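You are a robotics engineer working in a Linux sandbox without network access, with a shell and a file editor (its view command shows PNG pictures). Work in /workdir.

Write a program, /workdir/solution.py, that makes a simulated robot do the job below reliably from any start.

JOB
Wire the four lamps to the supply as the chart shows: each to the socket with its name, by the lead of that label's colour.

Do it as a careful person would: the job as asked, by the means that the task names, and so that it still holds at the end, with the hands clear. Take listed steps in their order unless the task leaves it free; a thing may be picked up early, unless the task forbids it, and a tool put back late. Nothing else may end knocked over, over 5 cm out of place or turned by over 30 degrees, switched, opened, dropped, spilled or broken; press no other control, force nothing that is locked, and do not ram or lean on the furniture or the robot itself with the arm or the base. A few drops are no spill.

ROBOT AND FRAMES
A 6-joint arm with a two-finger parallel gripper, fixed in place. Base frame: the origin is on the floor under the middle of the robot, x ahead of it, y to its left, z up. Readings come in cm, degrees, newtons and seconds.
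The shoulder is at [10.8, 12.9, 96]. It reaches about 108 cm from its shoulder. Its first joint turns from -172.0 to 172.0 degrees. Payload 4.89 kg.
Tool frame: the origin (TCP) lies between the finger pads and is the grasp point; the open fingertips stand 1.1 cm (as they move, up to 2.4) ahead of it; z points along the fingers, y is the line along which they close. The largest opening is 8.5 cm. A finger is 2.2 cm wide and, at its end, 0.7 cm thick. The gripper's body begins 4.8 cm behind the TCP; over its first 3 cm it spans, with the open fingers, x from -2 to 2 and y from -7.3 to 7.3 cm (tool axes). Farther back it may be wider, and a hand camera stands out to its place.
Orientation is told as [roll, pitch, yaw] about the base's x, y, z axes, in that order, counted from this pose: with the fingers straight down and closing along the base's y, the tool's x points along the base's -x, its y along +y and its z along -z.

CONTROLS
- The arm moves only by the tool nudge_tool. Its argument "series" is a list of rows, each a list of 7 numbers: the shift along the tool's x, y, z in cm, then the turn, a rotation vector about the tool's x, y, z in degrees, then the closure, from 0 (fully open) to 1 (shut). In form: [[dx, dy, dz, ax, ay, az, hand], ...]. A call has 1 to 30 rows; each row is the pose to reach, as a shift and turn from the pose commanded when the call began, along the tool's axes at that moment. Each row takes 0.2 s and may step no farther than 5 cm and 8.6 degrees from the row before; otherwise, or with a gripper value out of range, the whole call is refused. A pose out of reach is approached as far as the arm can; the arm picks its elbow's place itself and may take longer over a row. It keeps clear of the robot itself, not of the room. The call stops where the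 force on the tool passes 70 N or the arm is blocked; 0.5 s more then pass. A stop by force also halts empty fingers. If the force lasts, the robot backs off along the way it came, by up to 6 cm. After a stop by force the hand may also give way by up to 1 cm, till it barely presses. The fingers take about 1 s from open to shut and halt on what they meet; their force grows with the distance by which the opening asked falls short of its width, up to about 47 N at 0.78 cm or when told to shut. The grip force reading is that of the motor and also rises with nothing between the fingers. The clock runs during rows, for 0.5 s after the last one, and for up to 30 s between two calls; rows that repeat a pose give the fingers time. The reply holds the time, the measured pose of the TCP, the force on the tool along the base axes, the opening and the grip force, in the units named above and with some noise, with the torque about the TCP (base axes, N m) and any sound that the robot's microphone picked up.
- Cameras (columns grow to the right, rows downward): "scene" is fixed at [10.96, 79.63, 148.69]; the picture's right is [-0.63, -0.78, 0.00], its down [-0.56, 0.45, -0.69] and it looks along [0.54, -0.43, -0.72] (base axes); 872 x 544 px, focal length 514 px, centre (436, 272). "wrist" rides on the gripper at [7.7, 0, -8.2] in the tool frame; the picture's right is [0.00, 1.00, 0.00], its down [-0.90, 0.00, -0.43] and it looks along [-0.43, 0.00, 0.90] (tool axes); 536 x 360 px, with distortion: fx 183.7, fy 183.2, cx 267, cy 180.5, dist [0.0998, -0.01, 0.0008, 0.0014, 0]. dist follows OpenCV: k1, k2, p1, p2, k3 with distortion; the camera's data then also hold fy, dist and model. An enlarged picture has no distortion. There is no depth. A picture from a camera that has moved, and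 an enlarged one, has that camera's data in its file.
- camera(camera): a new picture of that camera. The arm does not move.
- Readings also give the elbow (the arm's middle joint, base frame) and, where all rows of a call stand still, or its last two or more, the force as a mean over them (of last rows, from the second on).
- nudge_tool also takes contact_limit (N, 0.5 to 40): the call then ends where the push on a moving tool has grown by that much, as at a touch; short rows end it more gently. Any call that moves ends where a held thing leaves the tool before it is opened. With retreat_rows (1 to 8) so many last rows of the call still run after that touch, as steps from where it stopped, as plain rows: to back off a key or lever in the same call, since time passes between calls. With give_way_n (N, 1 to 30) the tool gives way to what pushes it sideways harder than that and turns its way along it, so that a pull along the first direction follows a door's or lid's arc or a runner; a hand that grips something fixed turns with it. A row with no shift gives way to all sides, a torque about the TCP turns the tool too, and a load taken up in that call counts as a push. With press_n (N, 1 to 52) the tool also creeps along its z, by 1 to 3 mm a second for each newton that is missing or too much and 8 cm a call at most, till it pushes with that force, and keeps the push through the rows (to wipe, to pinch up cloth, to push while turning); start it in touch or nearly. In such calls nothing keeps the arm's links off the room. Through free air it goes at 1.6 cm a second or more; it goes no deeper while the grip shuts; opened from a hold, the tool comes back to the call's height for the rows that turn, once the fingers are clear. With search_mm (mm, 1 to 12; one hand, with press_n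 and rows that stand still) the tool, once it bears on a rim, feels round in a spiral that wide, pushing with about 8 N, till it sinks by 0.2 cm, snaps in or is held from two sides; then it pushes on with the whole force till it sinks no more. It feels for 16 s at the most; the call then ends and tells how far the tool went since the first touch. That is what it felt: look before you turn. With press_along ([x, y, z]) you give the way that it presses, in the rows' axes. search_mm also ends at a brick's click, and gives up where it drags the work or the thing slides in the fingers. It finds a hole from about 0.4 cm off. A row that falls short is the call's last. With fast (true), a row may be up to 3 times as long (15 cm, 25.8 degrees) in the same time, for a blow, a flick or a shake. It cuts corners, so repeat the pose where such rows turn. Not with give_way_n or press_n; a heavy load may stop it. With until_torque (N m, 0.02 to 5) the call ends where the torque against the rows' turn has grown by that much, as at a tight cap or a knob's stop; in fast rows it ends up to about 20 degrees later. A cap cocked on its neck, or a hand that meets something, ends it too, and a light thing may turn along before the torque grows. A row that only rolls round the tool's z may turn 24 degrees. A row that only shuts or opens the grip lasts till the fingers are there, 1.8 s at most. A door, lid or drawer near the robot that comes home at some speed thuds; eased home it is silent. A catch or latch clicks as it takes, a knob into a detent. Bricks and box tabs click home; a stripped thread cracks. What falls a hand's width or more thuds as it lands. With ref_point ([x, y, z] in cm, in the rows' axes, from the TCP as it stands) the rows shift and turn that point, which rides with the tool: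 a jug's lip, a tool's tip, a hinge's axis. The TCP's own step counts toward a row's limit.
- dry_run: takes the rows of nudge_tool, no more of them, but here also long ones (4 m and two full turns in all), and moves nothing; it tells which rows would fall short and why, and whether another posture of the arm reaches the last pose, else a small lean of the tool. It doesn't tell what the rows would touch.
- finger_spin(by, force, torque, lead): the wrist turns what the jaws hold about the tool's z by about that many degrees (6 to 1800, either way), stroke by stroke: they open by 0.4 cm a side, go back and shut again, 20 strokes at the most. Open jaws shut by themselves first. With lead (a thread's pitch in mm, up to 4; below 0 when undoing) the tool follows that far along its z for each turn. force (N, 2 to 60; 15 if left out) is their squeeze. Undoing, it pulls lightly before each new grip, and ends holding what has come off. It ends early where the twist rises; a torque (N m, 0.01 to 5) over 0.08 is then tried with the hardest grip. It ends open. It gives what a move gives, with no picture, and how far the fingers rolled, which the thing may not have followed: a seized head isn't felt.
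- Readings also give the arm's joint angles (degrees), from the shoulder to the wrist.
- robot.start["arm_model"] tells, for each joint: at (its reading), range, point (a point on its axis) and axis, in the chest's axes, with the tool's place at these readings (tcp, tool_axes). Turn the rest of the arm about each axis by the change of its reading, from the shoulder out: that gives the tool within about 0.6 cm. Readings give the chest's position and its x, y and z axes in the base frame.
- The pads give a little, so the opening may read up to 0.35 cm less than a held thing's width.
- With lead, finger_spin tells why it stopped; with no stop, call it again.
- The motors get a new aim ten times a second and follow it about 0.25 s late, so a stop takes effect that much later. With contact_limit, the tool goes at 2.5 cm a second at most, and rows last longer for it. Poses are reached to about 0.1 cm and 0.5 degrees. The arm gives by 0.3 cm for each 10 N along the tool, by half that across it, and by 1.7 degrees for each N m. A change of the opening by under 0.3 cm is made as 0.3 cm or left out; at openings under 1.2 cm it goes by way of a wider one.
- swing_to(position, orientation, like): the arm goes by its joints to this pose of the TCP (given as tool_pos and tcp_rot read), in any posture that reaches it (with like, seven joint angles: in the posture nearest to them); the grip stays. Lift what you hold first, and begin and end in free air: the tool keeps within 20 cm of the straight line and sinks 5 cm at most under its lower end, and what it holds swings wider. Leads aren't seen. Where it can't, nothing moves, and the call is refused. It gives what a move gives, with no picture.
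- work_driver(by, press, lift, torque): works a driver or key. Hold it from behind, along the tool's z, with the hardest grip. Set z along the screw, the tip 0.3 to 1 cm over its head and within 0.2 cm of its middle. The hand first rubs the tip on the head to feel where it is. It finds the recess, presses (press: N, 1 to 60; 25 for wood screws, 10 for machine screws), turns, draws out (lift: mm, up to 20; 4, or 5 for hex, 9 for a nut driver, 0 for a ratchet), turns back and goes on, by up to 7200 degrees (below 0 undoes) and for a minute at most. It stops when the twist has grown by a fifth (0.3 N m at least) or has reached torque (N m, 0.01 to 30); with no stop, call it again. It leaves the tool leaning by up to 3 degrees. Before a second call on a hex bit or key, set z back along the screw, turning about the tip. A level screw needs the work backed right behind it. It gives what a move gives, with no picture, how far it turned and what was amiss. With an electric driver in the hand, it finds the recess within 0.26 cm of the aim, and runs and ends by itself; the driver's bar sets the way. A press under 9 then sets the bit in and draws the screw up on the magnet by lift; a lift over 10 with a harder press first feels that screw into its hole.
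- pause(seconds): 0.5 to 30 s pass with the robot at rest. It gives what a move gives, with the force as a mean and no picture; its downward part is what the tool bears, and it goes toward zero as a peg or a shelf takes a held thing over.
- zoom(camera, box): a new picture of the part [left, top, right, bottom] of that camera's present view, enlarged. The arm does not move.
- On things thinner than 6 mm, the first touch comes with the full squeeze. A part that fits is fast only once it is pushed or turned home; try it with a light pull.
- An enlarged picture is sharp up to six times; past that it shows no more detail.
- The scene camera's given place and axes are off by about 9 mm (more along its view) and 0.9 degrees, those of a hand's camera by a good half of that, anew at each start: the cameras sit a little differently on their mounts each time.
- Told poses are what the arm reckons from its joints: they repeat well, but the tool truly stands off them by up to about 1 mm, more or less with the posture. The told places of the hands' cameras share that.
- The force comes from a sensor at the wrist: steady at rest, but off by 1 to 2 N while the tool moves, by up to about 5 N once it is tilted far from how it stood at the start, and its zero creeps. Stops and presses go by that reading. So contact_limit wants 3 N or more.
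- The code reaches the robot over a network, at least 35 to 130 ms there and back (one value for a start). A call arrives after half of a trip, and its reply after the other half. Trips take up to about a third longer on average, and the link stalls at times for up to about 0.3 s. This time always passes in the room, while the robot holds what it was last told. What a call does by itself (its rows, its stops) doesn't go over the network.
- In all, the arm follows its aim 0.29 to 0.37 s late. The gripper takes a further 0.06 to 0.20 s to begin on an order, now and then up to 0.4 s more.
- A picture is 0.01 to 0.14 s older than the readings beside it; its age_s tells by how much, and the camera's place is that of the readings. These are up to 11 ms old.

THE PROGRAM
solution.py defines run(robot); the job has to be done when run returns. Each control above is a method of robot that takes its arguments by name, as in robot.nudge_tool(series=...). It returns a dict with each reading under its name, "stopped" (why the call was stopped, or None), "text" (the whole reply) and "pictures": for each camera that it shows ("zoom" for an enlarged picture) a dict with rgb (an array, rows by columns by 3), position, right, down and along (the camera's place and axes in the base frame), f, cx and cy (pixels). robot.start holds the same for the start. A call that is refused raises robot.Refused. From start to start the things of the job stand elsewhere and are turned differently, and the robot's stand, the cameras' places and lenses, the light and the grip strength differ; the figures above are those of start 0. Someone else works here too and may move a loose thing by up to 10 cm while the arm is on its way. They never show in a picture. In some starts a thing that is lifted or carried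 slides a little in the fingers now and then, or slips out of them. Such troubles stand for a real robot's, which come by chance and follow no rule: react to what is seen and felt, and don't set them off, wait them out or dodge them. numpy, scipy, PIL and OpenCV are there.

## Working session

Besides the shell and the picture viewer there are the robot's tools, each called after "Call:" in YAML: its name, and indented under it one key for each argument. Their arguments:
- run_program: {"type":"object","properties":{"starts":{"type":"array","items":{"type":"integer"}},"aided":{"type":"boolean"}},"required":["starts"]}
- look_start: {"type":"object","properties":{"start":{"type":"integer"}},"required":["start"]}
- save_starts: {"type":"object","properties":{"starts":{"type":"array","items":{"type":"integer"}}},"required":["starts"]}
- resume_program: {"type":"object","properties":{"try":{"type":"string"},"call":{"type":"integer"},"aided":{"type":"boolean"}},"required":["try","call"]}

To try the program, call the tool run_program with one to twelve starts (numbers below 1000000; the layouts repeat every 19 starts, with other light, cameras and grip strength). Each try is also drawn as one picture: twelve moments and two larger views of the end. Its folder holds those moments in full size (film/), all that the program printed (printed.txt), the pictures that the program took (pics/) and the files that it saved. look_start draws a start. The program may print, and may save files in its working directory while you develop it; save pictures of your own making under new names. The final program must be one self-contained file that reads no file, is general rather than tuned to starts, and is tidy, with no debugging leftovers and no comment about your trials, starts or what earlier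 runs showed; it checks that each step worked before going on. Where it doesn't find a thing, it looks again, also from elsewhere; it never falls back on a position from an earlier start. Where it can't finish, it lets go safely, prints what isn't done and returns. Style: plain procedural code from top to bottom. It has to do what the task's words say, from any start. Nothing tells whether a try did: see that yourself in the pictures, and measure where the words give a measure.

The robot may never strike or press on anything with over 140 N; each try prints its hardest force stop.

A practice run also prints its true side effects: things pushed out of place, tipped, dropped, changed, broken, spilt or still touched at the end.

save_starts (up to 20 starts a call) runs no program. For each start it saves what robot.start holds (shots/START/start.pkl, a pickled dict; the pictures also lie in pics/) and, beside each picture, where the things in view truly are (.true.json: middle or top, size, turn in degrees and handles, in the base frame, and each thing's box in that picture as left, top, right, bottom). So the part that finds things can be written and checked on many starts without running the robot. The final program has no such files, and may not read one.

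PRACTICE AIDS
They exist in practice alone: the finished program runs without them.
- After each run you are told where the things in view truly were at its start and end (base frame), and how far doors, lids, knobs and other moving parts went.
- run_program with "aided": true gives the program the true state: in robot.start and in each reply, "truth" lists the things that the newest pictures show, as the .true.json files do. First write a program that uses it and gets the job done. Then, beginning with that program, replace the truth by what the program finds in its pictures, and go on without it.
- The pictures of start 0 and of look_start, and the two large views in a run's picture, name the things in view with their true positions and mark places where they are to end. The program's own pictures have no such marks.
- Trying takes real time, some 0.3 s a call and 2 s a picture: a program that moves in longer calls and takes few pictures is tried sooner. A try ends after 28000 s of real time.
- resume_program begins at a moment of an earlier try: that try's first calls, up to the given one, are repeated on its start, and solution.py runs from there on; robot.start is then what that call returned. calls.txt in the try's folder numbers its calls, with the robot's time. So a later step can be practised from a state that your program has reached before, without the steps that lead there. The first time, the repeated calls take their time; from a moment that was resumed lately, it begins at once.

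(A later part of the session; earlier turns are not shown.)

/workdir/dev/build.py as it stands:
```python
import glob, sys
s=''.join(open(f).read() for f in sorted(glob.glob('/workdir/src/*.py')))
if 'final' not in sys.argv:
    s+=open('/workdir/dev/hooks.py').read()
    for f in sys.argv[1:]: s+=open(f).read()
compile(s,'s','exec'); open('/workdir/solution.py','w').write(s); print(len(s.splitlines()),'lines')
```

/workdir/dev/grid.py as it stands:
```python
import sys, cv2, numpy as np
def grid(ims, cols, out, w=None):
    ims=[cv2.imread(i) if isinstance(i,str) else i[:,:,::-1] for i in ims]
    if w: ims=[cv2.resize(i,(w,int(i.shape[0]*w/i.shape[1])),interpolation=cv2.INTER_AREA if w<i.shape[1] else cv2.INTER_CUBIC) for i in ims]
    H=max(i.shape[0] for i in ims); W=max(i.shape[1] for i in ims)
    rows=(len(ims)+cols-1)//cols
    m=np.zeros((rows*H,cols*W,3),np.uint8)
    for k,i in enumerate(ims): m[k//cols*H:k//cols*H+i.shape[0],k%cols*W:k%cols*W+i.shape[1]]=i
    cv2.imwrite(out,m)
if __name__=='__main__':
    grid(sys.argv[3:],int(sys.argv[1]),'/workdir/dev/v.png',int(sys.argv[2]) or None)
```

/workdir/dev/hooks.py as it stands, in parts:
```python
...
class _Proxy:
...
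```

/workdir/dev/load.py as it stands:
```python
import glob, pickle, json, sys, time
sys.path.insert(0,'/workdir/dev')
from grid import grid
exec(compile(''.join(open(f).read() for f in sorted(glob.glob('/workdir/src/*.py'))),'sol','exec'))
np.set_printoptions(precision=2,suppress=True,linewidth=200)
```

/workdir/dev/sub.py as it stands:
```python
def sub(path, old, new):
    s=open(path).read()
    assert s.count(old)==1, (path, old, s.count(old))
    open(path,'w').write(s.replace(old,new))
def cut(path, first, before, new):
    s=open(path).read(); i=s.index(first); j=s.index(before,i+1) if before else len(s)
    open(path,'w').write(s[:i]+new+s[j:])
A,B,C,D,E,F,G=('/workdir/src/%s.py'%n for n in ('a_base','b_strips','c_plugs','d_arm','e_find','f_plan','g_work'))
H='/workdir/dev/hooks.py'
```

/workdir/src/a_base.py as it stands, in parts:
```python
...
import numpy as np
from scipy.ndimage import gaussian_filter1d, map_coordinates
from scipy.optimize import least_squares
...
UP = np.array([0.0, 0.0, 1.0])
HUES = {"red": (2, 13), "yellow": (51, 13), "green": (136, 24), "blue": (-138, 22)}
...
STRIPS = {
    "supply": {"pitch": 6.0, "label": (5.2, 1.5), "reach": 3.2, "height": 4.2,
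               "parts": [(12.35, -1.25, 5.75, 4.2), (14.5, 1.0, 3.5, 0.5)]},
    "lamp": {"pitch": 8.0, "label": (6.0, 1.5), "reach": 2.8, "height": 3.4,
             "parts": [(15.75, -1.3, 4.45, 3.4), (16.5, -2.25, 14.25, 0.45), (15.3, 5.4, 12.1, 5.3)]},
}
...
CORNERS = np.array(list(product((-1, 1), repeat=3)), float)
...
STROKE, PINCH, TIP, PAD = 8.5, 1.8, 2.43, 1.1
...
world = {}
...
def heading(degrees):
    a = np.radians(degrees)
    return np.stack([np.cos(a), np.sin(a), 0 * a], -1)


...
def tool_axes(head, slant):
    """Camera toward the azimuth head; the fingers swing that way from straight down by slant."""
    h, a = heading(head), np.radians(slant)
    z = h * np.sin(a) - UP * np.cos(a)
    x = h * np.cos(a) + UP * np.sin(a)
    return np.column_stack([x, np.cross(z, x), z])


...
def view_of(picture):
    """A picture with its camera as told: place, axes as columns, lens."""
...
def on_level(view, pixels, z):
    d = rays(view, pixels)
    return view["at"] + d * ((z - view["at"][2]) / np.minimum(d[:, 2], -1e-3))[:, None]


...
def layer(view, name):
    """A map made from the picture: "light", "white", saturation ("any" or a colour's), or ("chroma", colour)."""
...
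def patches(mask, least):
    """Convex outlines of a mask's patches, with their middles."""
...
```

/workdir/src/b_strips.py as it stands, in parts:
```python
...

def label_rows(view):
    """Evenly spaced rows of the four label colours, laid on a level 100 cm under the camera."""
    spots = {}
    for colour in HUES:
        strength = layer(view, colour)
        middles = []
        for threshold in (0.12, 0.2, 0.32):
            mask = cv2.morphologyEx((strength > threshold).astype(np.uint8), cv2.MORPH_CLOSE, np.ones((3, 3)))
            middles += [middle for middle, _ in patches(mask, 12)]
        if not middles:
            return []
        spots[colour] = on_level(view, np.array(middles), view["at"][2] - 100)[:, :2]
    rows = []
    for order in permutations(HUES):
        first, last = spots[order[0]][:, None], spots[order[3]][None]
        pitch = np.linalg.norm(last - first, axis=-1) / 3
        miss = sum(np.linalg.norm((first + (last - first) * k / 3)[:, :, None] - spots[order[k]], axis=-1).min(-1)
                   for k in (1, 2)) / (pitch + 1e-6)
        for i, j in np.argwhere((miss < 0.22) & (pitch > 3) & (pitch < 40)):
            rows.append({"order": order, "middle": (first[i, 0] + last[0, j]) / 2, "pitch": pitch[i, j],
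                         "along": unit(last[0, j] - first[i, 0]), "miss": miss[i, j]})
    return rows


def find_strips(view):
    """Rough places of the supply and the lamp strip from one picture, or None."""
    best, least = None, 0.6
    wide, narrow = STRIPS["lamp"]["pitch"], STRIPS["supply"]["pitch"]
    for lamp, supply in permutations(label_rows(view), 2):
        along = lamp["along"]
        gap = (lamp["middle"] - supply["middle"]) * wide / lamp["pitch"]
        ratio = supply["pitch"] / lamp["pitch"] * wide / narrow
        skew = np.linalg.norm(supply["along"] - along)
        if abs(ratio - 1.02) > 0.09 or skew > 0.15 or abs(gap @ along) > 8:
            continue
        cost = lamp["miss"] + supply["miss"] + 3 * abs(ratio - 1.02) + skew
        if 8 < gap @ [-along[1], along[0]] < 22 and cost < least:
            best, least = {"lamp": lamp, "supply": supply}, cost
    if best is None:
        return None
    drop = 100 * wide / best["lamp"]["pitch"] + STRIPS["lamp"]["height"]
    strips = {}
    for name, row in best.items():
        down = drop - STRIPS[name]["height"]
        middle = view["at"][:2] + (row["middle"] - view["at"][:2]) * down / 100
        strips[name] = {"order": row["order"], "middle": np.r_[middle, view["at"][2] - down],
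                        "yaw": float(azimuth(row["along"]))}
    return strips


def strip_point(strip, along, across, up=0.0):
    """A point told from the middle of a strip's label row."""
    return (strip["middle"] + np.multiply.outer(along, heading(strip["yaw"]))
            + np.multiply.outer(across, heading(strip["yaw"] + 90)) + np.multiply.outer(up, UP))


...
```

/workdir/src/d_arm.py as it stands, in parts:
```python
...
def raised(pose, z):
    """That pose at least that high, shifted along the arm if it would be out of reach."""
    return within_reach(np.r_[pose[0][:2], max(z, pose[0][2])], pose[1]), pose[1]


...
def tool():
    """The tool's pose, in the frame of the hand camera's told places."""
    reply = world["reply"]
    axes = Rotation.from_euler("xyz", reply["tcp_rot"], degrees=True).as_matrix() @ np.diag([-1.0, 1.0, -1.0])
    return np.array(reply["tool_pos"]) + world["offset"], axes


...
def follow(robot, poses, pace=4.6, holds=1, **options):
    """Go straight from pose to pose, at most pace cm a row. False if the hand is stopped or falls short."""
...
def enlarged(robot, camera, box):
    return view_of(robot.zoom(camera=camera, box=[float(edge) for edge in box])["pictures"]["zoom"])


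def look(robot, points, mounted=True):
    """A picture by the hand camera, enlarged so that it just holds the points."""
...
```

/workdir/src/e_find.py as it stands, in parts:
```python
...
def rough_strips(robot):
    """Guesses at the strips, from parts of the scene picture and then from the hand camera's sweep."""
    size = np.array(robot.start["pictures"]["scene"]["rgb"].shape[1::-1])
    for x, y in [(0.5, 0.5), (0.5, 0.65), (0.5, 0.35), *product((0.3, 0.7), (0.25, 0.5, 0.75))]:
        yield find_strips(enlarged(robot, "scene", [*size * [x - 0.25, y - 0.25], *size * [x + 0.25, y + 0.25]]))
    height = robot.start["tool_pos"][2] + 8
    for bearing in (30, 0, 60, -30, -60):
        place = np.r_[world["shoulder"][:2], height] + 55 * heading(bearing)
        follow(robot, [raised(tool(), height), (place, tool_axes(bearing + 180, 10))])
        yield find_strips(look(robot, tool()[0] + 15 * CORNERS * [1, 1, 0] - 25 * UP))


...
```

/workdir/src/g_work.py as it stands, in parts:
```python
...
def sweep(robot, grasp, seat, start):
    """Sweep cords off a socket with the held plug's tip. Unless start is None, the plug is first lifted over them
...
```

```bash
cd /workdir && cat > dev/findtest.py <<'E'
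exec(open('/workdir/dev/load.py').read())
import os
def crop(view, box):
    l,t,r,b=box; H,W=view['rgb'].shape[:2]; k=W/(r-l)
    M=np.array([[k,0,-(l)*k+ (k-1)/2],[0,k,-(t)*k+(k-1)/2]])
    rgb=cv2.warpAffine(view['rgb'],M,(W,int(round((b-t)*k))),flags=cv2.INTER_CUBIC)
    return {**view,'rgb':rgb,'f':view['f']*k,'c':view['c']*k+M[:,2],'maps':{}}
SUP={0:(57.65,29.35),1:(50.6,43.5),2:(43.55,36.45),3:(57.65,36.45),4:(43.5,43.5),5:(54.1,47.0),6:(50.55,50.55),7:(50.55,29.35),8:(50.55,50.6),9:(54.05,39.9),10:(54.05,39.95),17:(47.05,32.95),18:(54.1,47.05)}
def starts():
    for n in sorted(int(d) for d in os.listdir('/workdir/shots')):
        f=f'/workdir/shots/{n}/start.pkl'
        if os.path.exists(f): yield n,pickle.load(open(f,'rb'))
def show(s):
    if s is None: return '-'
    u=s['supply']; o=strip_point(u,0.,3.2,-4.2)
    return f"{o.round(0)} {u['yaw']:.0f}"
if __name__=='__main__':
  for n,st in starts():
    v=view_of(st['pictures']['scene']); size=np.array(v['rgb'].shape[1::-1])
    r=[find_strips(crop(v,[*size*[x-.25,y-.25],*size*[x+.25,y+.25]])) for x,y in [(.5,.5),(.5,.65),(.5,.35)]]
    w=find_strips(view_of(st['pictures']['wrist']))
    print(n,n%19,v['at'].round(0),int(v['f'][0]),np.round(st['tool_pos']),'|',' | '.join(map(show,r)),'|| wrist',show(w))
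E
python3 dev/findtest.py
```

```text
0 0 [ 11.  80. 149.] 514 [ 62.  -7. 100.] | [59. 29. 73.] -45 | [59. 29. 73.] -45 | [59. 28. 72.] -45 || wrist -
1 1 [  2.  75. 160.] 505 [30. 37. 99.] | [49. 44. 75.] -45 | [49. 44. 75.] -45 | - || wrist -
2 2 [ 82. -15. 161.] 524 [ 23.  40. 102.] | [43. 34. 75.] -44 | [42. 35. 74.] -44 | [42. 35. 74.] -44 || wrist [43. 36. 74.] -45
3 3 [120. -14. 138.] 546 [ 31.  37. 103.] | [57. 36. 74.] -45 | [57. 36. 74.] -45 | [57. 36. 74.] -45 || wrist [57. 37. 75.] -45
4 4 [-36.  50. 111.] 719 [ 41.  46. 109.] | [44. 44. 76.] -45 | [43. 44. 76.] -45 | - || wrist [43. 43. 74.] -46
5 5 [-19.  61. 137.] 643 [ 56.   5. 108.] | [52. 47. 78.] -44 | [52. 47. 78.] -44 | - || wrist -
6 6 [-17.  75. 138.] 584 [ 49.  27. 106.] | [51. 53. 72.] -45 | [51. 53. 72.] -45 | - || wrist [50. 50. 73.] -45
7 7 [ 67. -20. 161.] 530 [ 26.  46. 109.] | [52. 31. 73.] -46 | [52. 31. 73.] -46 | - || wrist -
8 8 [-15.  64. 137.] 599 [ 51.  24. 100.] | [49. 50. 74.] -46 | [49. 50. 74.] -46 | - || wrist -
9 9 [-12.  50. 138.] 579 [ 47.  25. 100.] | [54. 40. 74.] -45 | [54. 40. 74.] -45 | - || wrist [53. 39. 76.] -45
10 10 [-15.  25. 145.] 747 [ 43.  18. 107.] | - | [54. 40. 73.] -46 | - || wrist -
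11 11 [ 57. -43. 136.] 706 [ 34.  29. 105.] | [57. 28. 76.] -46 | [57. 28. 75.] -46 | - || wrist [59. 29. 72.] -45
12 12 [ 73. -32. 191.] 747 [ 43.  -3. 103.] | [54. 47. 76.] -45 | [53. 49. 74.] -45 | [52. 53. 68.] -44 || wrist -
13 13 [ 12.  54. 158.] 516 [ 53.  19. 107.] | [61. 41. 73.] -45 | [61. 41. 73.] -45 | - || wrist [59. 35. 85.] 135
14 14 [ 48. -29. 118.] 747 [ 54.  13. 104.] | [54. 47. 74.] -45 | [54. 47. 74.] -45 | - || wrist -
15 15 [ 98. -29. 143.] 569 [ 61.   5. 104.] | [59. 33. 73.] -45 | [59. 33. 73.] -45 | [57. 36. 70.] -43 || wrist [61. 34. 72.] -45
16 16 [ 67. -33. 140.] 646 [ 49.  23. 105.] | [58. 36. 76.] -45 | [58. 37. 76.] -45 | - || wrist -
17 17 [128. -41. 155.] 747 [ 51.  25. 105.] | [46. 33. 71.] -45 | [46. 33. 71.] -45 | - || wrist [46. 32. 74.] -45
18 18 [ 50.  -5. 156.] 564 [ 16.  53. 105.] | [55. 47. 75.] -45 | [55. 48. 75.] -45 | - || wrist [54. 47. 74.] -46
19 0 [ -1.  53. 153.] 539 [ 63.  -8. 103.] | [57. 30. 75.] -43 | [57. 30. 75.] -43 | - || wrist -
20 1 [ -8.  86. 145.] 539 [ 55.  23. 107.] | [51. 45. 76.] -44 | [51. 45. 75.] -44 | [51. 45. 76.] -44 || wrist [50. 44. 75.] -45
21 2 [-22.  71. 146.] 564 [ 38.  27. 102.] | [43. 37. 79.] -45 | - | [43. 37. 79.] -45 || wrist [43. 37. 74.] -45
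22 3 [103. -25. 198.] 670 [ 11.  60. 107.] | [59. 34. 72.] -45 | [59. 34. 72.] -45 | - || wrist -
23 4 [ 69. -24. 139.] 620 [ 40.  34. 107.] | [44. 44. 74.] -45 | [44. 44. 74.] -45 | - || wrist [43. 43. 75.] -45
24 5 [ 67.  -7. 159.] 566 [ 45.  46. 109.] | [53. 46. 75.] -45 | [53. 46. 75.] -45 | - || wrist [54. 47. 74.] -45
25 6 [ -7.  67. 153.] 545 [ 55.  12. 106.] | [51. 52. 75.] -45 | [51. 52. 75.] -45 | - || wrist -
26 7 [ 65. -20. 161.] 539 [ 34.  40. 110.] | [50. 28. 74.] -45 | [50. 28. 74.] -45 | - || wrist [51. 30. 73.] -45
27 8 [ 88. -29. 184.] 747 [  7.  55. 104.] | [47. 48. 74.] -45 | [47. 48. 74.] -45 | - || wrist -
28 9 [-24.  40. 109.] 747 [ 30.  50. 105.] | [53. 41. 76.] -43 | [53. 41. 76.] -43 | - || wrist [53. 40. 75.] -45
29 10 [ 94. -44. 173.] 747 [ 37.  43. 107.] | [55. 39. 77.] -46 | [55. 39. 77.] -46 | - || wrist [53. 39. 74.] -46
30 11 [  8.  67. 156.] 526 [ 30.  33. 109.] | [58. 29. 73.] -45 | [58. 29. 73.] -45 | - || wrist [57. 29. 75.] -45
31 12 [-86.  47. 174.] 747 [ 53.  17. 107.] | [54. 48. 75.] -43 | [54. 48. 75.] -43 | [54. 48. 75.] -43 || wrist [55. 48. 73.] -45
32 13 [ 66. -39. 112.] 730 [ 41.  47. 109.] | [61. 39. 75.] -45 | [61. 38. 76.] -45 | - || wrist [61. 40. 74.] -45
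33 14 [ 64.  -1. 158.] 594 [ 29.  44. 110.] | [54. 47. 76.] -45 | [54. 47. 76.] -45 | - || wrist [54. 47. 75.] -45
34 15 [ 14.  71. 152.] 551 [ 48.  34. 105.] | [60. 34. 76.] -45 | [60. 34. 76.] -45 | - || wrist [60. 33. 76.] -45
35 16 [ 96. -15. 151.] 538 [ 27.  48. 103.] | [57. 37. 76.] -45 | [56. 37. 75.] -45 | [56. 38. 75.] -44 || wrist [57. 36. 74.] -45
36 17 [ 80. -35. 138.] 554 [ 37.  38. 102.] | [47. 32. 75.] -44 | [47. 32. 75.] -44 | [47. 33. 75.] -44 || wrist [48. 33. 74.] -45
37 18 [  8.  70. 163.] 512 [ 44.  38. 109.] | [53. 45. 74.] -45 | [53. 45. 73.] -45 | - || wrist [54. 47. 74.] -45
157 5 [ 63. -36. 106.] 747 [ 30.  52. 101.] | [55. 45. 75.] -47 | [60. 26. 81.] 132 | - || wrist [54. 47. 74.] -45
1001 13 [ 94. -16. 147.] 575 [ 41.  44. 110.] | [61. 39. 74.] -45 | [61. 39. 74.] -45 | - || wrist [62. 40. 74.] -44
1002 14 [ 73. -27. 118.] 732 [ 53.  18. 100.] | [55. 48. 73.] -45 | [55. 48. 73.] -46 | - || wrist -
1003 15 [ 80. -20. 160.] 565 [ 64.  -3. 102.] | [61. 32. 75.] -44 | [61. 32. 75.] -44 | - || wrist -
1004 16 [-14.  65. 133.] 581 [ 25.  35. 107.] | [58. 34. 74.] -45 | [57. 34. 74.] -45 | [58. 34. 74.] -45 || wrist [58. 36. 75.] -45
1005 17 [ 87. -19. 155.] 512 [ 56.  -1. 103.] | [47. 33. 73.] -45 | [47. 33. 73.] -45 | [47. 33. 73.] -45 || wrist -
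1006 18 [ 67. -15. 159.] 590 [  4.  53. 107.] | [55. 47. 72.] -45 | [55. 47. 72.] -45 | - || wrist [54. 47. 75.] -46
1007 0 [-11.  63. 138.] 574 [ 55.  -9. 108.] | [57. 31. 75.] -45 | [57. 31. 75.] -45 | [57. 30. 75.] -45 || wrist -
1008 1 [-44.  81. 162.] 747 [ 53.  18. 104.] | [50. 42. 73.] -45 | [50. 42. 73.] -45 | - || wrist [50. 47. 69.] -45
1009 2 [ 67. -13. 167.] 595 [ 37.  44. 108.] | [45. 37. 74.] -45 | - | [45. 37. 74.] -45 || wrist [43. 37. 75.] -45
1010 3 [-19.  27. 108.] 734 [ 43.  28. 101.] | [56. 35. 75.] -46 | [57. 34. 75.] -46 | - || wrist -
1011 4 [-37.  50. 112.] 747 [ 10.  47. 105.] | [42. 44. 76.] -44 | [42. 44. 76.] -44 | - || wrist [43. 43. 75.] -46
1012 5 [-13.  57. 191.] 747 [ 43.  22. 109.] | [55. 47. 74.] -44 | [55. 47. 75.] -44 | - || wrist -
1013 6 [ -8. 100. 138.] 593 [ 59.   4. 101.] | [49. 50. 75.] -45 | [49. 50. 75.] -45 | [59. 41. 65.] -44 || wrist -
1014 7 [-14.  60. 138.] 567 [ 54.  15. 105.] | [50. 29. 74.] -43 | [50. 29. 74.] -43 | - || wrist [49. 29. 75.] -45
1015 8 [-27.  48. 106.] 716 [ 26.  54. 109.] | [49. 51. 75.] -43 | [49. 51. 75.] -43 | - || wrist [51. 50. 75.] -45
1016 9 [-20.  50. 191.] 747 [ 62.  -2. 110.] | [54. 38. 75.] -45 | [54. 38. 75.] -45 | - || wrist -
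1017 10 [-22.  29. 144.] 747 [  9.  60. 106.] | [54. 40. 74.] -45 | [54. 40. 74.] -45 | - || wrist -
1018 11 [ 45. -50. 110.] 718 [ 53.  18. 102.] | [56. 28. 74.] -45 | [57. 28. 74.] -45 | - || wrist [58. 30. 73.] -45
1019 12 [ 88.  -8. 151.] 514 [ 15.  57. 107.] | [56. 47. 72.] -46 | [56. 47. 72.] -46 | - || wrist [54. 47. 74.] -45
1020 13 [ 72. -34. 132.] 676 [ 39.  22. 109.] | [62. 39. 73.] -45 | [62. 39. 73.] -45 | - || wrist -
1021 14 [-30.  95. 178.] 747 [  6.  52. 106.] | [54. 47. 73.] -45 | [54. 47. 73.] -45 | - || wrist [54. 47. 73.] -45
1022 15 [-19.  43. 107.] 747 [ 56.   5. 109.] | [59. 33. 76.] -44 | [59. 33. 76.] -44 | - || wrist [60. 32. 75.] -45
1023 16 [ 86. -28. 142.] 580 [ 39.  25. 104.] | [56. 37. 73.] -45 | [56. 37. 73.] -45 | - || wrist -
1024 17 [ 96. -16. 152.] 554 [ 43.  45. 106.] | [46. 31. 73.] -44 | [42. 34. 69.] -44 | [45. 31. 73.] -44 || wrist [47. 33. 73.] -45
1025 18 [  8.  94. 162.] 539 [ 62.   1. 103.] | [54. 50. 73.] -44 | [54. 50. 73.] -44 | - || wrist -
1026 0 [ 63. -54. 108.] 747 [ 60.   4. 101.] | [58. 33. 70.] -43 | [58. 33. 71.] -43 | - || wrist -
1027 1 [ 72. -19. 149.] 549 [ 42.  44. 107.] | [51. 44. 72.] -44 | [51. 43. 74.] -44 | [51. 44. 72.] -44 || wrist [50. 44. 74.] -45
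1028 2 [ -6.  57. 167.] 544 [ 60.   5. 103.] | [44. 36. 74.] -45 | [44. 36. 74.] -45 | - || wrist -
1029 3 [-21.  48. 109.] 747 [ 22.  41. 105.] | [58. 36. 75.] -47 | [58. 36. 75.] -44 | - || wrist [57. 36. 73.] -46
1030 4 [ 90. -18. 136.] 622 [ 31.  49. 108.] | [43. 42. 74.] -45 | [43. 42. 74.] -45 | - || wrist [43. 44. 74.] -45
1031 5 [-26.  64. 106.] 741 [ 17.  52. 102.] | [55. 48. 74.] -43 | [55. 48. 74.] -43 | - || wrist [54. 47. 75.] -45
1032 6 [-16.  88. 145.] 599 [ 56.   1. 107.] | [51. 50. 72.] -46 | [50. 50. 72.] -46 | - || wrist -
1033 7 [ 58. -55. 111.] 747 [ 62.  -9. 109.] | [51. 31. 73.] -45 | [51. 31. 73.] -45 | - || wrist -
1034 8 [-27.  49. 109.] 695 [ 39.  45. 109.] | [50. 50. 75.] -45 | [50. 50. 75.] -45 | - || wrist [50. 51. 74.] -45
1035 9 [ -8.  45. 145.] 571 [ 49.  24. 110.] | [54. 41. 74.] -45 | [54. 41. 74.] -45 | - || wrist [54. 40. 74.] -45
1036 10 [ 95. -54. 226.] 747 [  8.  55. 107.] | [53. 42. 74.] -45 | [53. 42. 74.] -45 | [53. 42. 74.] -45 || wrist [54. 40. 74.] -45
1037 11 [ 40. -46. 124.] 733 [ 62.  -2. 100.] | [57. 31. 74.] -44 | [57. 31. 74.] -44 | - || wrist -
1038 12 [ 89.   6. 162.] 504 [ 19.  39. 108.] | [55. 49. 73.] -46 | [55. 49. 73.] -46 | [51. 53. 65.] -46 || wrist -
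1039 13 [ 64. -24. 157.] 654 [ 10.  49. 100.] | [61. 40. 75.] -45 | [61. 40. 75.] -45 | - || wrist -
1040 14 [ 65. -28. 117.] 737 [ 40.  39. 105.] | [55. 47. 75.] -46 | [55. 47. 75.] -46 | - || wrist [54. 47. 74.] -45
1041 15 [ 89. -22. 161.] 537 [ 55.  -9. 108.] | [62. 32. 74.] -44 | [62. 32. 74.] -44 | - || wrist -
1042 16 [ 90. -20. 150.] 538 [ 21.  60. 107.] | [58. 37. 76.] -45 | [58. 37. 76.] -45 | [56. 40. 73.] -43 || wrist -
1043 17 [-26.  27. 143.] 747 [ 27.  53. 100.] | [46. 32. 75.] -44 | [46. 32. 75.] -44 | - || wrist [48. 32. 74.] -45
1044 18 [-15.  77. 188.] 715 [ 36.  27. 104.] | [53. 45. 74.] -45 | [53. 45. 74.] -45 | - || wrist -
1045 0 [ 64. -25. 159.] 620 [ 46.  40. 110.] | [59. 30. 71.] -45 | [59. 30. 72.] -45 | - || wrist [57. 28. 74.] -46
1046 1 [ 70. -56. 161.] 747 [ 17.  40. 101.] | [48. 43. 74.] -45 | [48. 43. 74.] -45 | [48. 43. 74.] -45 || wrist [51. 43. 74.] -45
1047 2 [-11.  51. 165.] 579 [ 55.  14. 102.] | [44. 37. 75.] -44 | [44. 37. 75.] -44 | - || wrist -
1048 3 [-17.  57. 108.] 695 [ 56.  26. 101.] | [58. 35. 73.] -45 | [58. 35. 73.] -45 | - || wrist [58. 36. 74.] -45
1049 4 [ 86. -39. 172.] 747 [ 16.  60. 100.] | [44. 43. 75.] -46 | [44. 43. 74.] -46 | - || wrist -
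1050 5 [ 13.  68. 166.] 504 [ 42.  40. 108.] | [56. 48. 73.] -44 | [57. 48. 72.] -44 | - || wrist [54. 47. 74.] -45
1051 6 [ 59. -22. 190.] 747 [ 34.  48. 110.] | [50. 52. 77.] -45 | [50. 51. 78.] -45 | [50. 52. 77.] -43 || wrist [50. 50. 74.] -45
1052 7 [ 93. -62. 159.] 747 [ 29.  48. 108.] | [50. 29. 71.] -44 | [50. 29. 71.] -44 | - || wrist [50. 29. 74.] -47
1053 8 [-27.  51. 110.] 702 [ 22.  48. 109.] | [50. 50. 73.] -45 | [50. 50. 73.] -45 | - || wrist [53. 50. 71.] -45
1054 9 [ 88. -38. 177.] 747 [ 23.  49. 106.] | [52. 41. 75.] -46 | [52. 41. 74.] -46 | - || wrist [54. 40. 74.] -45
1055 10 [118. -62. 204.] 747 [ 34.  33. 107.] | [51. 38. 74.] -45 | [51. 38. 74.] -45 | [50. 40. 71.] -45 || wrist [55. 40. 74.] -45
1056 11 [ 61. -39. 142.] 701 [ 52.  13. 110.] | [58. 31. 76.] -45 | [58. 31. 76.] -45 | - || wrist [58. 30. 74.] -45
1057 12 [-23.  67. 139.] 621 [  6.  46. 101.] | [54. 49. 74.] -45 | [54. 49. 74.] -45 | [60. 47. 69.] -45 || wrist -
1058 13 [ 79.  -4. 162.] 531 [ 40.  49. 101.] | [61. 40. 75.] -46 | [61. 40. 75.] -46 | - || wrist -
1059 14 [ 65.  -2. 158.] 599 [ 31.  47. 105.] | [54. 46. 77.] -46 | [54. 46. 77.] -45 | - || wrist [54. 47. 74.] -45
```

```bash
cd /workdir && cat > /tmp/a.py <<'E'
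__name__='x'
exec(open('/workdir/dev/findtest.py').read())
def pic(f):
    j=json.load(open(f[:-4]+'.json')); j['rgb']=cv2.imread(f)[:,:,::-1]; return view_of(j)
ims=[]
for k in ('001','002'):
    v=pic(f'runs/051_start157/pics/{k}_zoom.png')
    print(k,show(find_strips(v)))
    rows=label_rows(v); seen=set()
    for r in sorted(rows,key=lambda r:r['miss']):
        key=(r['order'],round(r['pitch']))
        if key not in seen: seen.add(key); print('  ',r['order'],r['middle'],round(r['pitch'],1),r['along'],round(r['miss'],2))
    im=v['rgb'].copy(); m=np.zeros_like(im)
    for c,col in zip(HUES,((255,0,0),(255,255,0),(0,255,0),(0,0,255))):
        for t,w in ((0.12,.4),(0.2,.7),(0.32,1)): m[layer(v,c)>t]=np.array(col)*w
    ims+=[im,m]
grid(ims,2,'dev/v.png',900)
E
python3 /tmp/a.py
```

```text
001 -
   ('blue', 'red', 'green', 'yellow') [ 58.34 283.58] 29.3 [-0.68  0.74] 0.01
   ('yellow', 'green', 'red', 'blue') [ 58.34 283.58] 29.3 [ 0.68 -0.74] 0.01
   ('yellow', 'green', 'red', 'blue') [ 59.27 283.25] 29.9 [ 0.69 -0.73] 0.05
   ('blue', 'red', 'green', 'yellow') [ 59.27 283.25] 29.9 [-0.69  0.73] 0.05
   ('yellow', 'green', 'red', 'blue') [ 56.74 284.22] 28.3 [ 0.66 -0.75] 0.06
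   ('blue', 'red', 'green', 'yellow') [ 56.74 284.22] 28.3 [-0.66  0.75] 0.06
   ('yellow', 'green', 'red', 'blue') [ 60.75 280.98] 31.7 [ 0.68 -0.74] 0.09
   ('blue', 'red', 'green', 'yellow') [ 60.75 280.98] 31.7 [-0.68  0.74] 0.09
002 [60. 25. 82.] 133
   ('blue', 'red', 'green', 'yellow') [ 58.39 283.54] 29.2 [-0.68  0.74] 0.01
   ('yellow', 'green', 'red', 'blue') [ 58.39 283.54] 29.2 [ 0.68 -0.74] 0.01
   ('blue', 'red', 'green', 'yellow') [ 56.78 284.1 ] 28.2 [-0.66  0.75] 0.07
   ('yellow', 'green', 'red', 'blue') [ 56.78 284.1 ] 28.2 [ 0.66 -0.75] 0.07
   ('yellow', 'green', 'red', 'blue') [ 60.8  280.96] 31.7 [ 0.68 -0.73] 0.09
   ('blue', 'red', 'green', 'yellow') [ 60.8  280.96] 31.7 [-0.68  0.73] 0.09
   ('red', 'yellow', 'green', 'blue') [ 31.28 250.31] 38.7 [ 0.64 -0.76] 0.21
   ('blue', 'green', 'yellow', 'red') [ 31.28 250.31] 38.7 [-0.64  0.76] 0.21
   ('blue', 'red', 'green', 'yellow') [ 55.61 286.55] 26.5 [-0.68  0.74] 0.22
   ('yellow', 'green', 'red', 'blue') [ 55.61 286.55] 26.5 [ 0.68 -0.74] 0.22
   ('yellow', 'green', 'red', 'blue') [ 55.56 286.58] 26.5 [ 0.68 -0.74] 0.22
   ('blue', 'red', 'green', 'yellow') [ 55.56 286.58] 26.5 [-0.68  0.74] 0.22
```

View /workdir/dev/v.png

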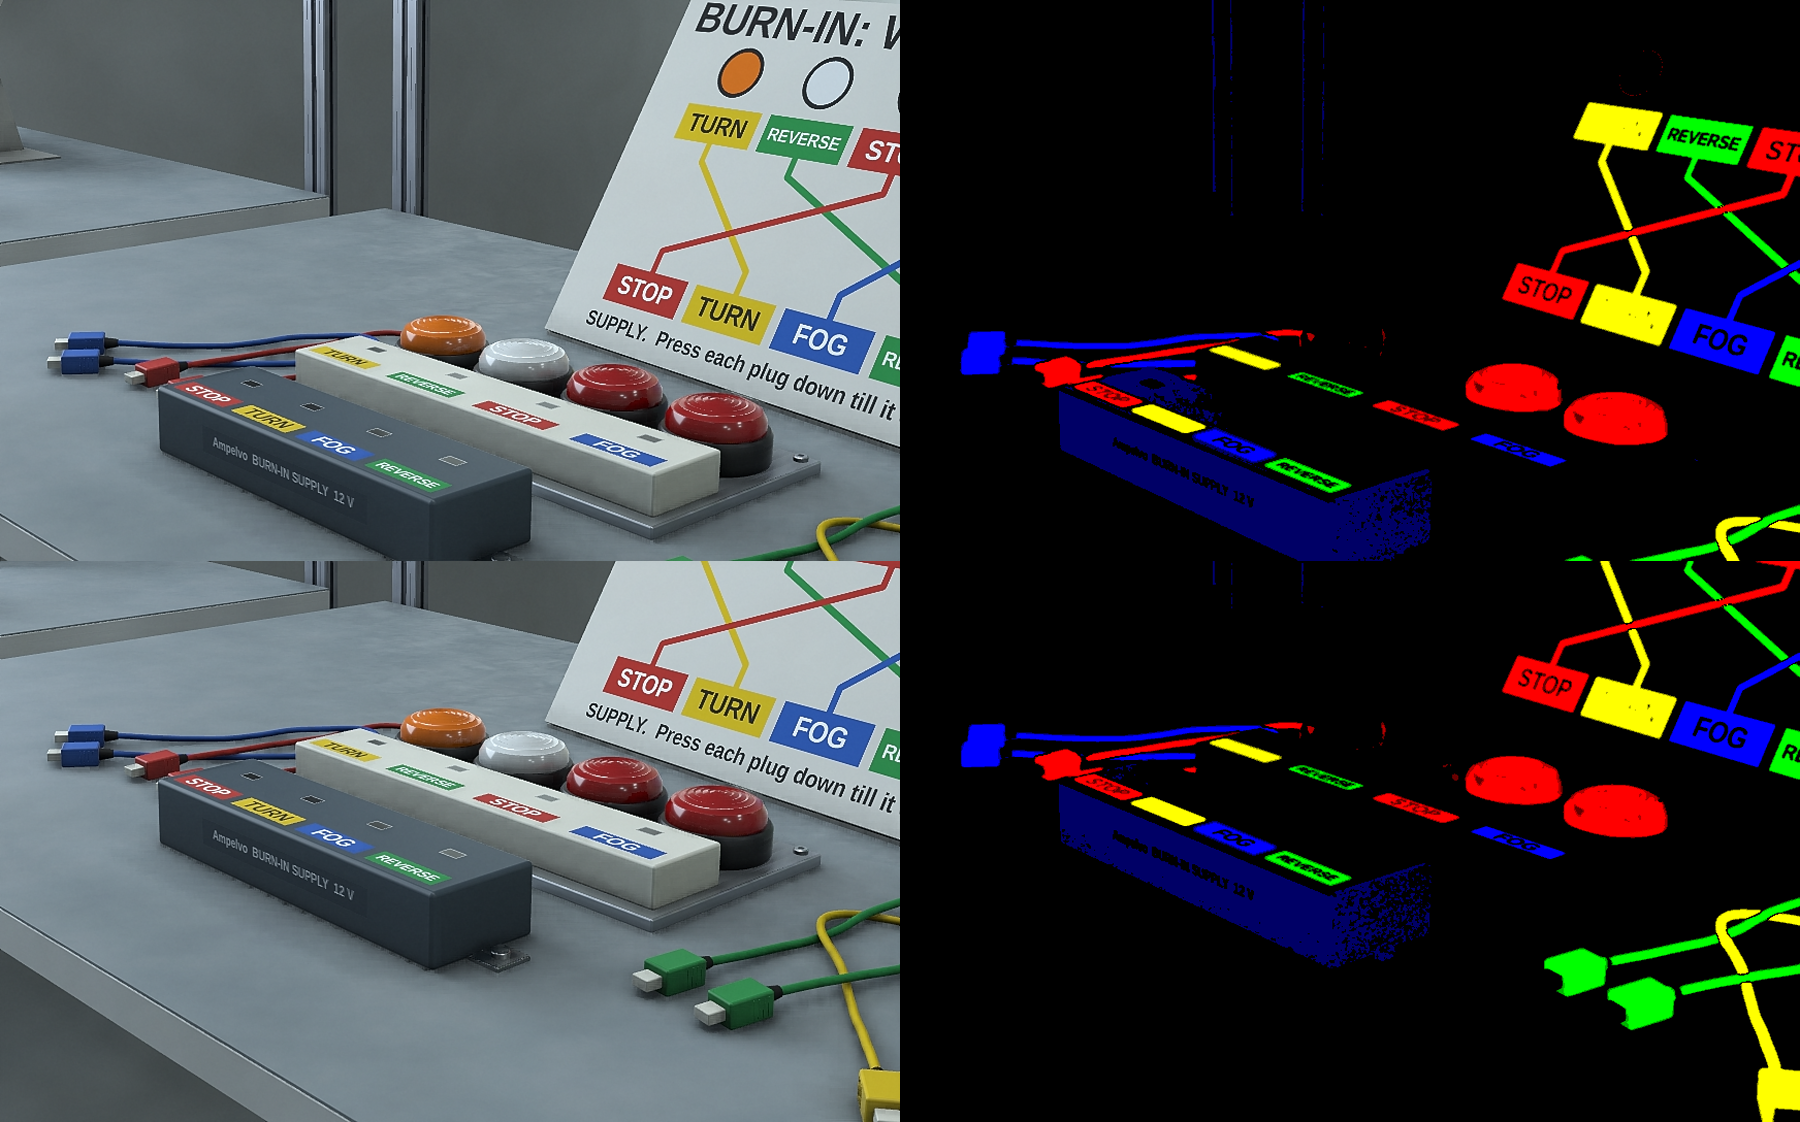

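```bash
cd /workdir && for k in 015 017 020 022 025; do cat runs/051_start157/pics/${k}_zoom.json; echo; done; cat runs/051_start157/pics/000_wrist.json; python3 - <<'E'
exec(open('/workdir/dev/load.py').read())
for n in (157,1001,1002,1003,1010,1020,1036):
    st=pickle.load(open(f'/workdir/shots/{n}/start.pkl','rb'))
    print(n,np.add(st["chest position"], st["arm_model"]["point"][0]), st['tool_pos'], st['tcp_rot'])
E
```

```text
{"position": [48.26, 24.49, 118.58], "right": [-0.5032, 0.8642, -0.003], "down": [0.8333, 0.4862, 0.2632], "along": [0.2289, 0.13, -0.9648], "f": 296.6, "cx": 260.5, "cy": 232.9, "age_s": 0.122}
{"position": [54.82, -0.07, 118.47], "right": [-0.0019, 1.0, 0.0035], "down": [0.9622, 0.0009, 0.2721], "along": [0.2721, 0.0039, -0.9622], "f": 401.1, "cx": 269.2, "cy": 239.9, "age_s": 0.12}
{"position": [30.47, 42.41, 118.57], "right": [-0.8658, 0.5004, 0.0016], "down": [0.4828, 0.8346, 0.2651], "along": [0.1314, 0.2303, -0.9643], "f": 296.3, "cx": 276.0, "cy": 234.2, "age_s": 0.101}
{"position": [48.23, -24.41, 118.52], "right": [0.5016, 0.8651, -0.0004], "down": [0.8331, -0.483, 0.2696], "along": [0.2329, -0.1356, -0.963], "f": 295.6, "cx": 275.5, "cy": 235.2, "age_s": 0.119}
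{"position": [30.41, -42.38, 118.62], "right": [0.8622, 0.5066, -0.0002], "down": [0.4884, -0.8311, 0.2659], "along": [0.1345, -0.2294, -0.964], "f": 295.8, "cx": 261.4, "cy": 234.0, "age_s": 0.097}
{"position": [22.08, 51.79, 109.34], "right": [-0.0025, 1.0, -0.0008], "down": [0.9023, 0.0025, 0.431], "along": [0.431, 0.0004, -0.9023], "f": 183.7, "cx": 267.0, "cy": 180.5, "fy": 183.2, "dist": [0.0998, -0.01, 0.0008, 0.0014, 0], "model": "radial", "age_s": 0.12}157 [ 6.    0.02 96.  ] [29.89, 51.86, 101.13] [0.0, 0.0, 0.1]
1001 [ 6.  0. 96.] [40.6, 43.9, 110.0] [0.0, 0.0, 0.0]
1002 [ 5.98  0.01 95.98] [52.52, 17.55, 99.69] [0.0, 0.1, 0.1]
1003 [ 6.    0.   96.02] [63.68, -3.37, 102.11] [0.0, 0.0, 0.0]
1010 [ 5.98  0.   95.99] [43.09, 27.68, 100.99] [0.0, 0.0, 0.0]
1020 [ 6.    0.01 96.01] [39.29, 21.75, 109.17] [0.0, -0.1, 0.0]
1036 [ 6.   -0.01 96.  ] [7.79, 54.95, 107.1] [0.0, 0.0, 0.1]
```

```bash
cd /workdir && python3 - <<'E'
exec(open('/workdir/dev/sub.py').read())
sub(B,'''def label_rows(view):
    """Evenly spaced rows of the four label colours, laid on a level 100 cm under the camera."""
    spots = {}
    for colour in HUES:
        strength = layer(view, colour)
        middles = []
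        for threshold in (0.12, 0.2, 0.32):
            mask = cv2.morphologyEx((strength > threshold).astype(np.uint8), cv2.MORPH_CLOSE, np.ones((3, 3)))
            middles += [middle for middle, _ in patches(mask, 12)]
        if not middles:
            return []
        spots[colour] = on_level(view, np.array(middles), view["at"][2] - 100)[:, :2]
''','''def label_spots(view, colour):
    """The middles of that colour's patches, also of those that touch another by a narrow neck."""
    middles = []
    for threshold, neck in product((0.12, 0.2, 0.32), (1, 5, 9)):
        mask = cv2.morphologyEx((layer(view, colour) > threshold).astype(np.uint8), cv2.MORPH_CLOSE, np.ones((3, 3)))
        mask = cv2.morphologyEx(binary_fill_holes(mask).astype(np.uint8), cv2.MORPH_OPEN, np.ones((neck, neck)))
        middles += [middle for middle, _ in patches(mask, 12)
                    if all(np.linalg.norm(middle - other) > 1.5 for other in middles)]
    return np.array(middles)


def label_rows(view):
    """Evenly spaced rows of the four label colours, laid on a level 100 cm under the camera."""
    spots = {colour: label_spots(view, colour) for colour in HUES}
    if not all(map(len, spots.values())):
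        return []
    spots = {colour: on_level(view, middles, view["at"][2] - 100)[:, :2] for colour, middles in spots.items()}
''')
sub(A,'from scipy.ndimage import gaussian_filter1d','from scipy.ndimage import binary_fill_holes, gaussian_filter1d')
sub(B,'''    """Rough places of the supply and the lamp strip from one picture, or None."""
    best, least = None, 0.6
    wide, narrow = STRIPS["lamp"]["pitch"], STRIPS["supply"]["pitch"]
    for lamp, supply in permutations(label_rows(view), 2):
        along = lamp["along"]
        gap = (lamp["middle"] - supply["middle"]) * wide / lamp["pitch"]
        ratio = supply["pitch"] / lamp["pitch"] * wide / narrow
        skew = np.linalg.norm(supply["along"] - along)
        if abs(ratio - 1.02) > 0.09 or skew > 0.15 or abs(gap @ along) > 8:
            continue
        cost = lamp["miss"] + supply["miss"] + 3 * abs(ratio - 1.02) + skew
        if 8 < gap @ [-along[1], along[0]] < 22 and cost < least:
            best, least = {"lamp": lamp, "supply": supply}, cost
''','''    """Rough places of the supply and of the lamp strip behind it from one picture, or None."""
    best, least = None, 0.6
    wide, narrow = STRIPS["lamp"]["pitch"], STRIPS["supply"]["pitch"]
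    for lamp, supply in permutations(label_rows(view), 2):
        ratio = supply["pitch"] / lamp["pitch"] * wide / narrow
        cost = lamp["miss"] + supply["miss"] + 3 * abs(ratio - 1.02)
        if abs(ratio - 1.02) > 0.09 or cost > least:
            continue
        along, scale = lamp["along"], wide / lamp["pitch"]
        gap, back = (lamp["middle"] - supply["middle"]) * scale, np.array([-along[1], along[0]])
        from_robot = (view["at"] - world["shoulder"])[:2] + (lamp["middle"] - view["at"][:2]) * scale
        skew = np.linalg.norm(supply["along"] - along)
        if skew < min(0.15, least - cost) and abs(gap @ along) < 8 and 8 < gap @ back < 22 and from_robot @ back > 0:
            best, least = {"lamp": lamp, "supply": supply}, cost + skew
''')
sub(E,'''    """Guesses at the strips, from parts of the scene picture and then from the hand camera's sweep."""''','''    """Guesses at the strips, from parts of the scene picture, then by the hand camera from many places."""''')
sub(E,'''    height = robot.start["tool_pos"][2] + 8
    for bearing in (30, 0, 60, -30, -60):
        place = np.r_[world["shoulder"][:2], height] + 55 * heading(bearing)
        follow(robot, [raised(tool(), height), (place, tool_axes(bearing + 180, 10))])
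        yield find_strips(look(robot, tool()[0] + 15 * CORNERS * [1, 1, 0] - 25 * UP))
''','''    yield find_strips(world["lens"])
    height, size = robot.start["tool_pos"][2] + 8, np.array(world["lens"]["rgb"].shape[1::-1])
    for reach, bearing in product((60, 46), (30, 60, 0, -30, -60)):
        place = np.r_[world["shoulder"][:2], height] + reach * heading(bearing)
        follow(robot, [raised(tool(), height), (place, tool_axes(bearing + 180, -15))])
        yield find_strips(enlarged(robot, "wrist", [*size * [0.17, 0], *size * [0.83, 0.66]]))
''')
E
sed -i 's/^SUP=.*/world["shoulder"]=np.array([6.,0,96])/' dev/findtest.py
python3 - <<'E'
s=open('/workdir/dev/findtest.py').read()
s=s[:s.index("if __name__")]+'''if __name__=='__main__':
  T={}; rows=[]
  for n,st in starts():
    v=view_of(st['pictures']['scene']); size=np.array(v['rgb'].shape[1::-1]); t=time.process_time()
    r=[find_strips(crop(v,[*size*[x-.25,y-.25],*size*[x+.25,y+.25]])) for x,y in [(.5,.5),(.5,.65),(.5,.35)]]
    r.append(find_strips(view_of(st['pictures']['wrist'])))
    o=[None if s is None else np.r_[strip_point(s['supply'],0.,3.2,-4.2),s['supply']['yaw']] for s in r]
    T.setdefault(n%19,[]).extend(x for x in o if x is not None); rows.append((n,o,time.process_time()-t))
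  E=[]
  for n,o,t in rows:
    m=np.median(T[n%19],0); e=[np.nan if x is None else np.linalg.norm(x-m) for x in o]; E.append(e)
    if not e[0]<5 or np.nanmax(e)>7 or t>4: print(n,np.round(e,1),round(t,1))
  E=np.array(E); print('found',np.isfinite(E).sum(0),'of',len(E),'bad',(E>7).sum(0),'median',np.nanmedian(E,0),'time',np.mean([r[2] for r in rows]))
'''
open('/workdir/dev/findtest.py','w').write(s)
E
python3 /tmp/a.py | grep -v "^   "; python3 dev/findtest.py
```

```text
001 -
002 -
1 [ 1.7  1.7 34.2  nan] 1.4
6 [ 3.1  3.1 12.5  2.2] 1.4
10 [5.4 1.1 nan nan] 1.5
12 [ 3.   1.8 12.2  nan] 1.5
13 [ 1.4  1.4 29.4  3.8] 1.4
15 [1.9 1.8 7.4 1.1] 1.4
16 [ 1.8  1.2 11.7  nan] 1.5
25 [ 0.9  0.9 28.3  nan] 1.5
28 [2.6 2.5 9.5 0.7] 1.6
30 [ 1.3  1.4 38.1  0.3] 1.4
37 [ 1.6  1.6 38.   0.8] 1.4
1010 [5.2 4.7 nan nan] 1.4
1016 [ 2.3  2.3 11.2  nan] 1.4
1024 [ 1.8 18.7  1.7  0.9] 1.3
1025 [ 3.1  3.2 19.2  nan] 1.4
1028 [ 0.5  0.7 31.5  nan] 1.3
1038 [ 1.4  1.4 10.5  nan] 1.4
1046 [2.4 2.4 8.1 1. ] 1.5
1047 [ 0.5  0.6 31.6  nan] 1.4
1048 [6.1 5.7 nan 0.3] 1.5
1050 [ 2.6  3.9 35.2  1. ] 1.5
1054 [ 1.4  1.4 11.6  0.7] 1.4
found [98 96 38 61] of 98 bad [ 0  1 18  0] median [1.82 1.74 5.64 0.97] time 1.4215354762040797
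```

```bash
cd /workdir && python3 - <<'E'
exec(open('/workdir/dev/sub.py').read())
old=open('/workdir/dev/src_bak9/b_strips.py').read(); new=open(B).read()
new=old[:old.index('def find_strips')]+new[new.index('def find_strips'):]
open(B,'w').write(new)
sub(A,'from scipy.ndimage import binary_fill_holes, gaussian_filter1d','from scipy.ndimage import gaussian_filter1d')
sub(E,'''    """Guesses at the strips, from parts of the scene picture, then by the hand camera from many places."""''','''    """Guesses at the strips, by the scene camera, then by the hand camera from many places."""''')
sub(E,'''    for x, y in [(0.5, 0.5), (0.5, 0.65), (0.5, 0.35), *product((0.3, 0.7), (0.25, 0.5, 0.75))]:
        yield find_strips(enlarged(robot, "scene", [*size * [x - 0.25, y - 0.25], *size * [x + 0.25, y + 0.25]]))
''','''    for top in (0.25, 0.4):
        yield find_strips(enlarged(robot, "scene", [*size * [0.25, top], *size * [0.75, top + 0.5]]))
''')
E
python3 /tmp/a.py | grep -v "^   "; python3 dev/findtest.py; cat > /tmp/findonly.py <<'E'


def run(robot):
    robot = _Proxy(robot)
    world.update(reply=robot.start, offset=np.zeros(3), mount=np.zeros(6), opening=STROKE, heard="", popped=False,
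                 seated=set(), risen={}, lens=view_of(robot.start["pictures"]["wrist"]),
                 shoulder=np.add(robot.start["chest position"], robot.start["arm_model"]["point"][0]))
    for k, s in enumerate(rough_strips(robot)):
        print(k, tool()[0].round(0), '-' if s is None else (strip_point(s['supply'], 0., 3.2, -4.2).round(0), round(s['supply']['yaw'])))
E
python3 dev/build.py /tmp/findonly.py
```

```text
001 -
002 -
10 [nan 1.3 nan nan] 0.4
12 [2.7 1.5 8.  nan] 0.4
15 [1.9 1.9 7.2 3.2] 0.4
21 [5.  nan 4.9 0.5] 0.4
1013 [ 1.6  1.6 15.9  nan] 0.4
1038 [ 1.6  1.6 10.4  nan] 0.4
1057 [0.8 0.8 7.3 nan] 0.4
found [97 95 24 58] of 98 bad [0 0 5 0] median [1.88 1.66 2.4  0.89] time 0.36284128518367353
1735 lines
```

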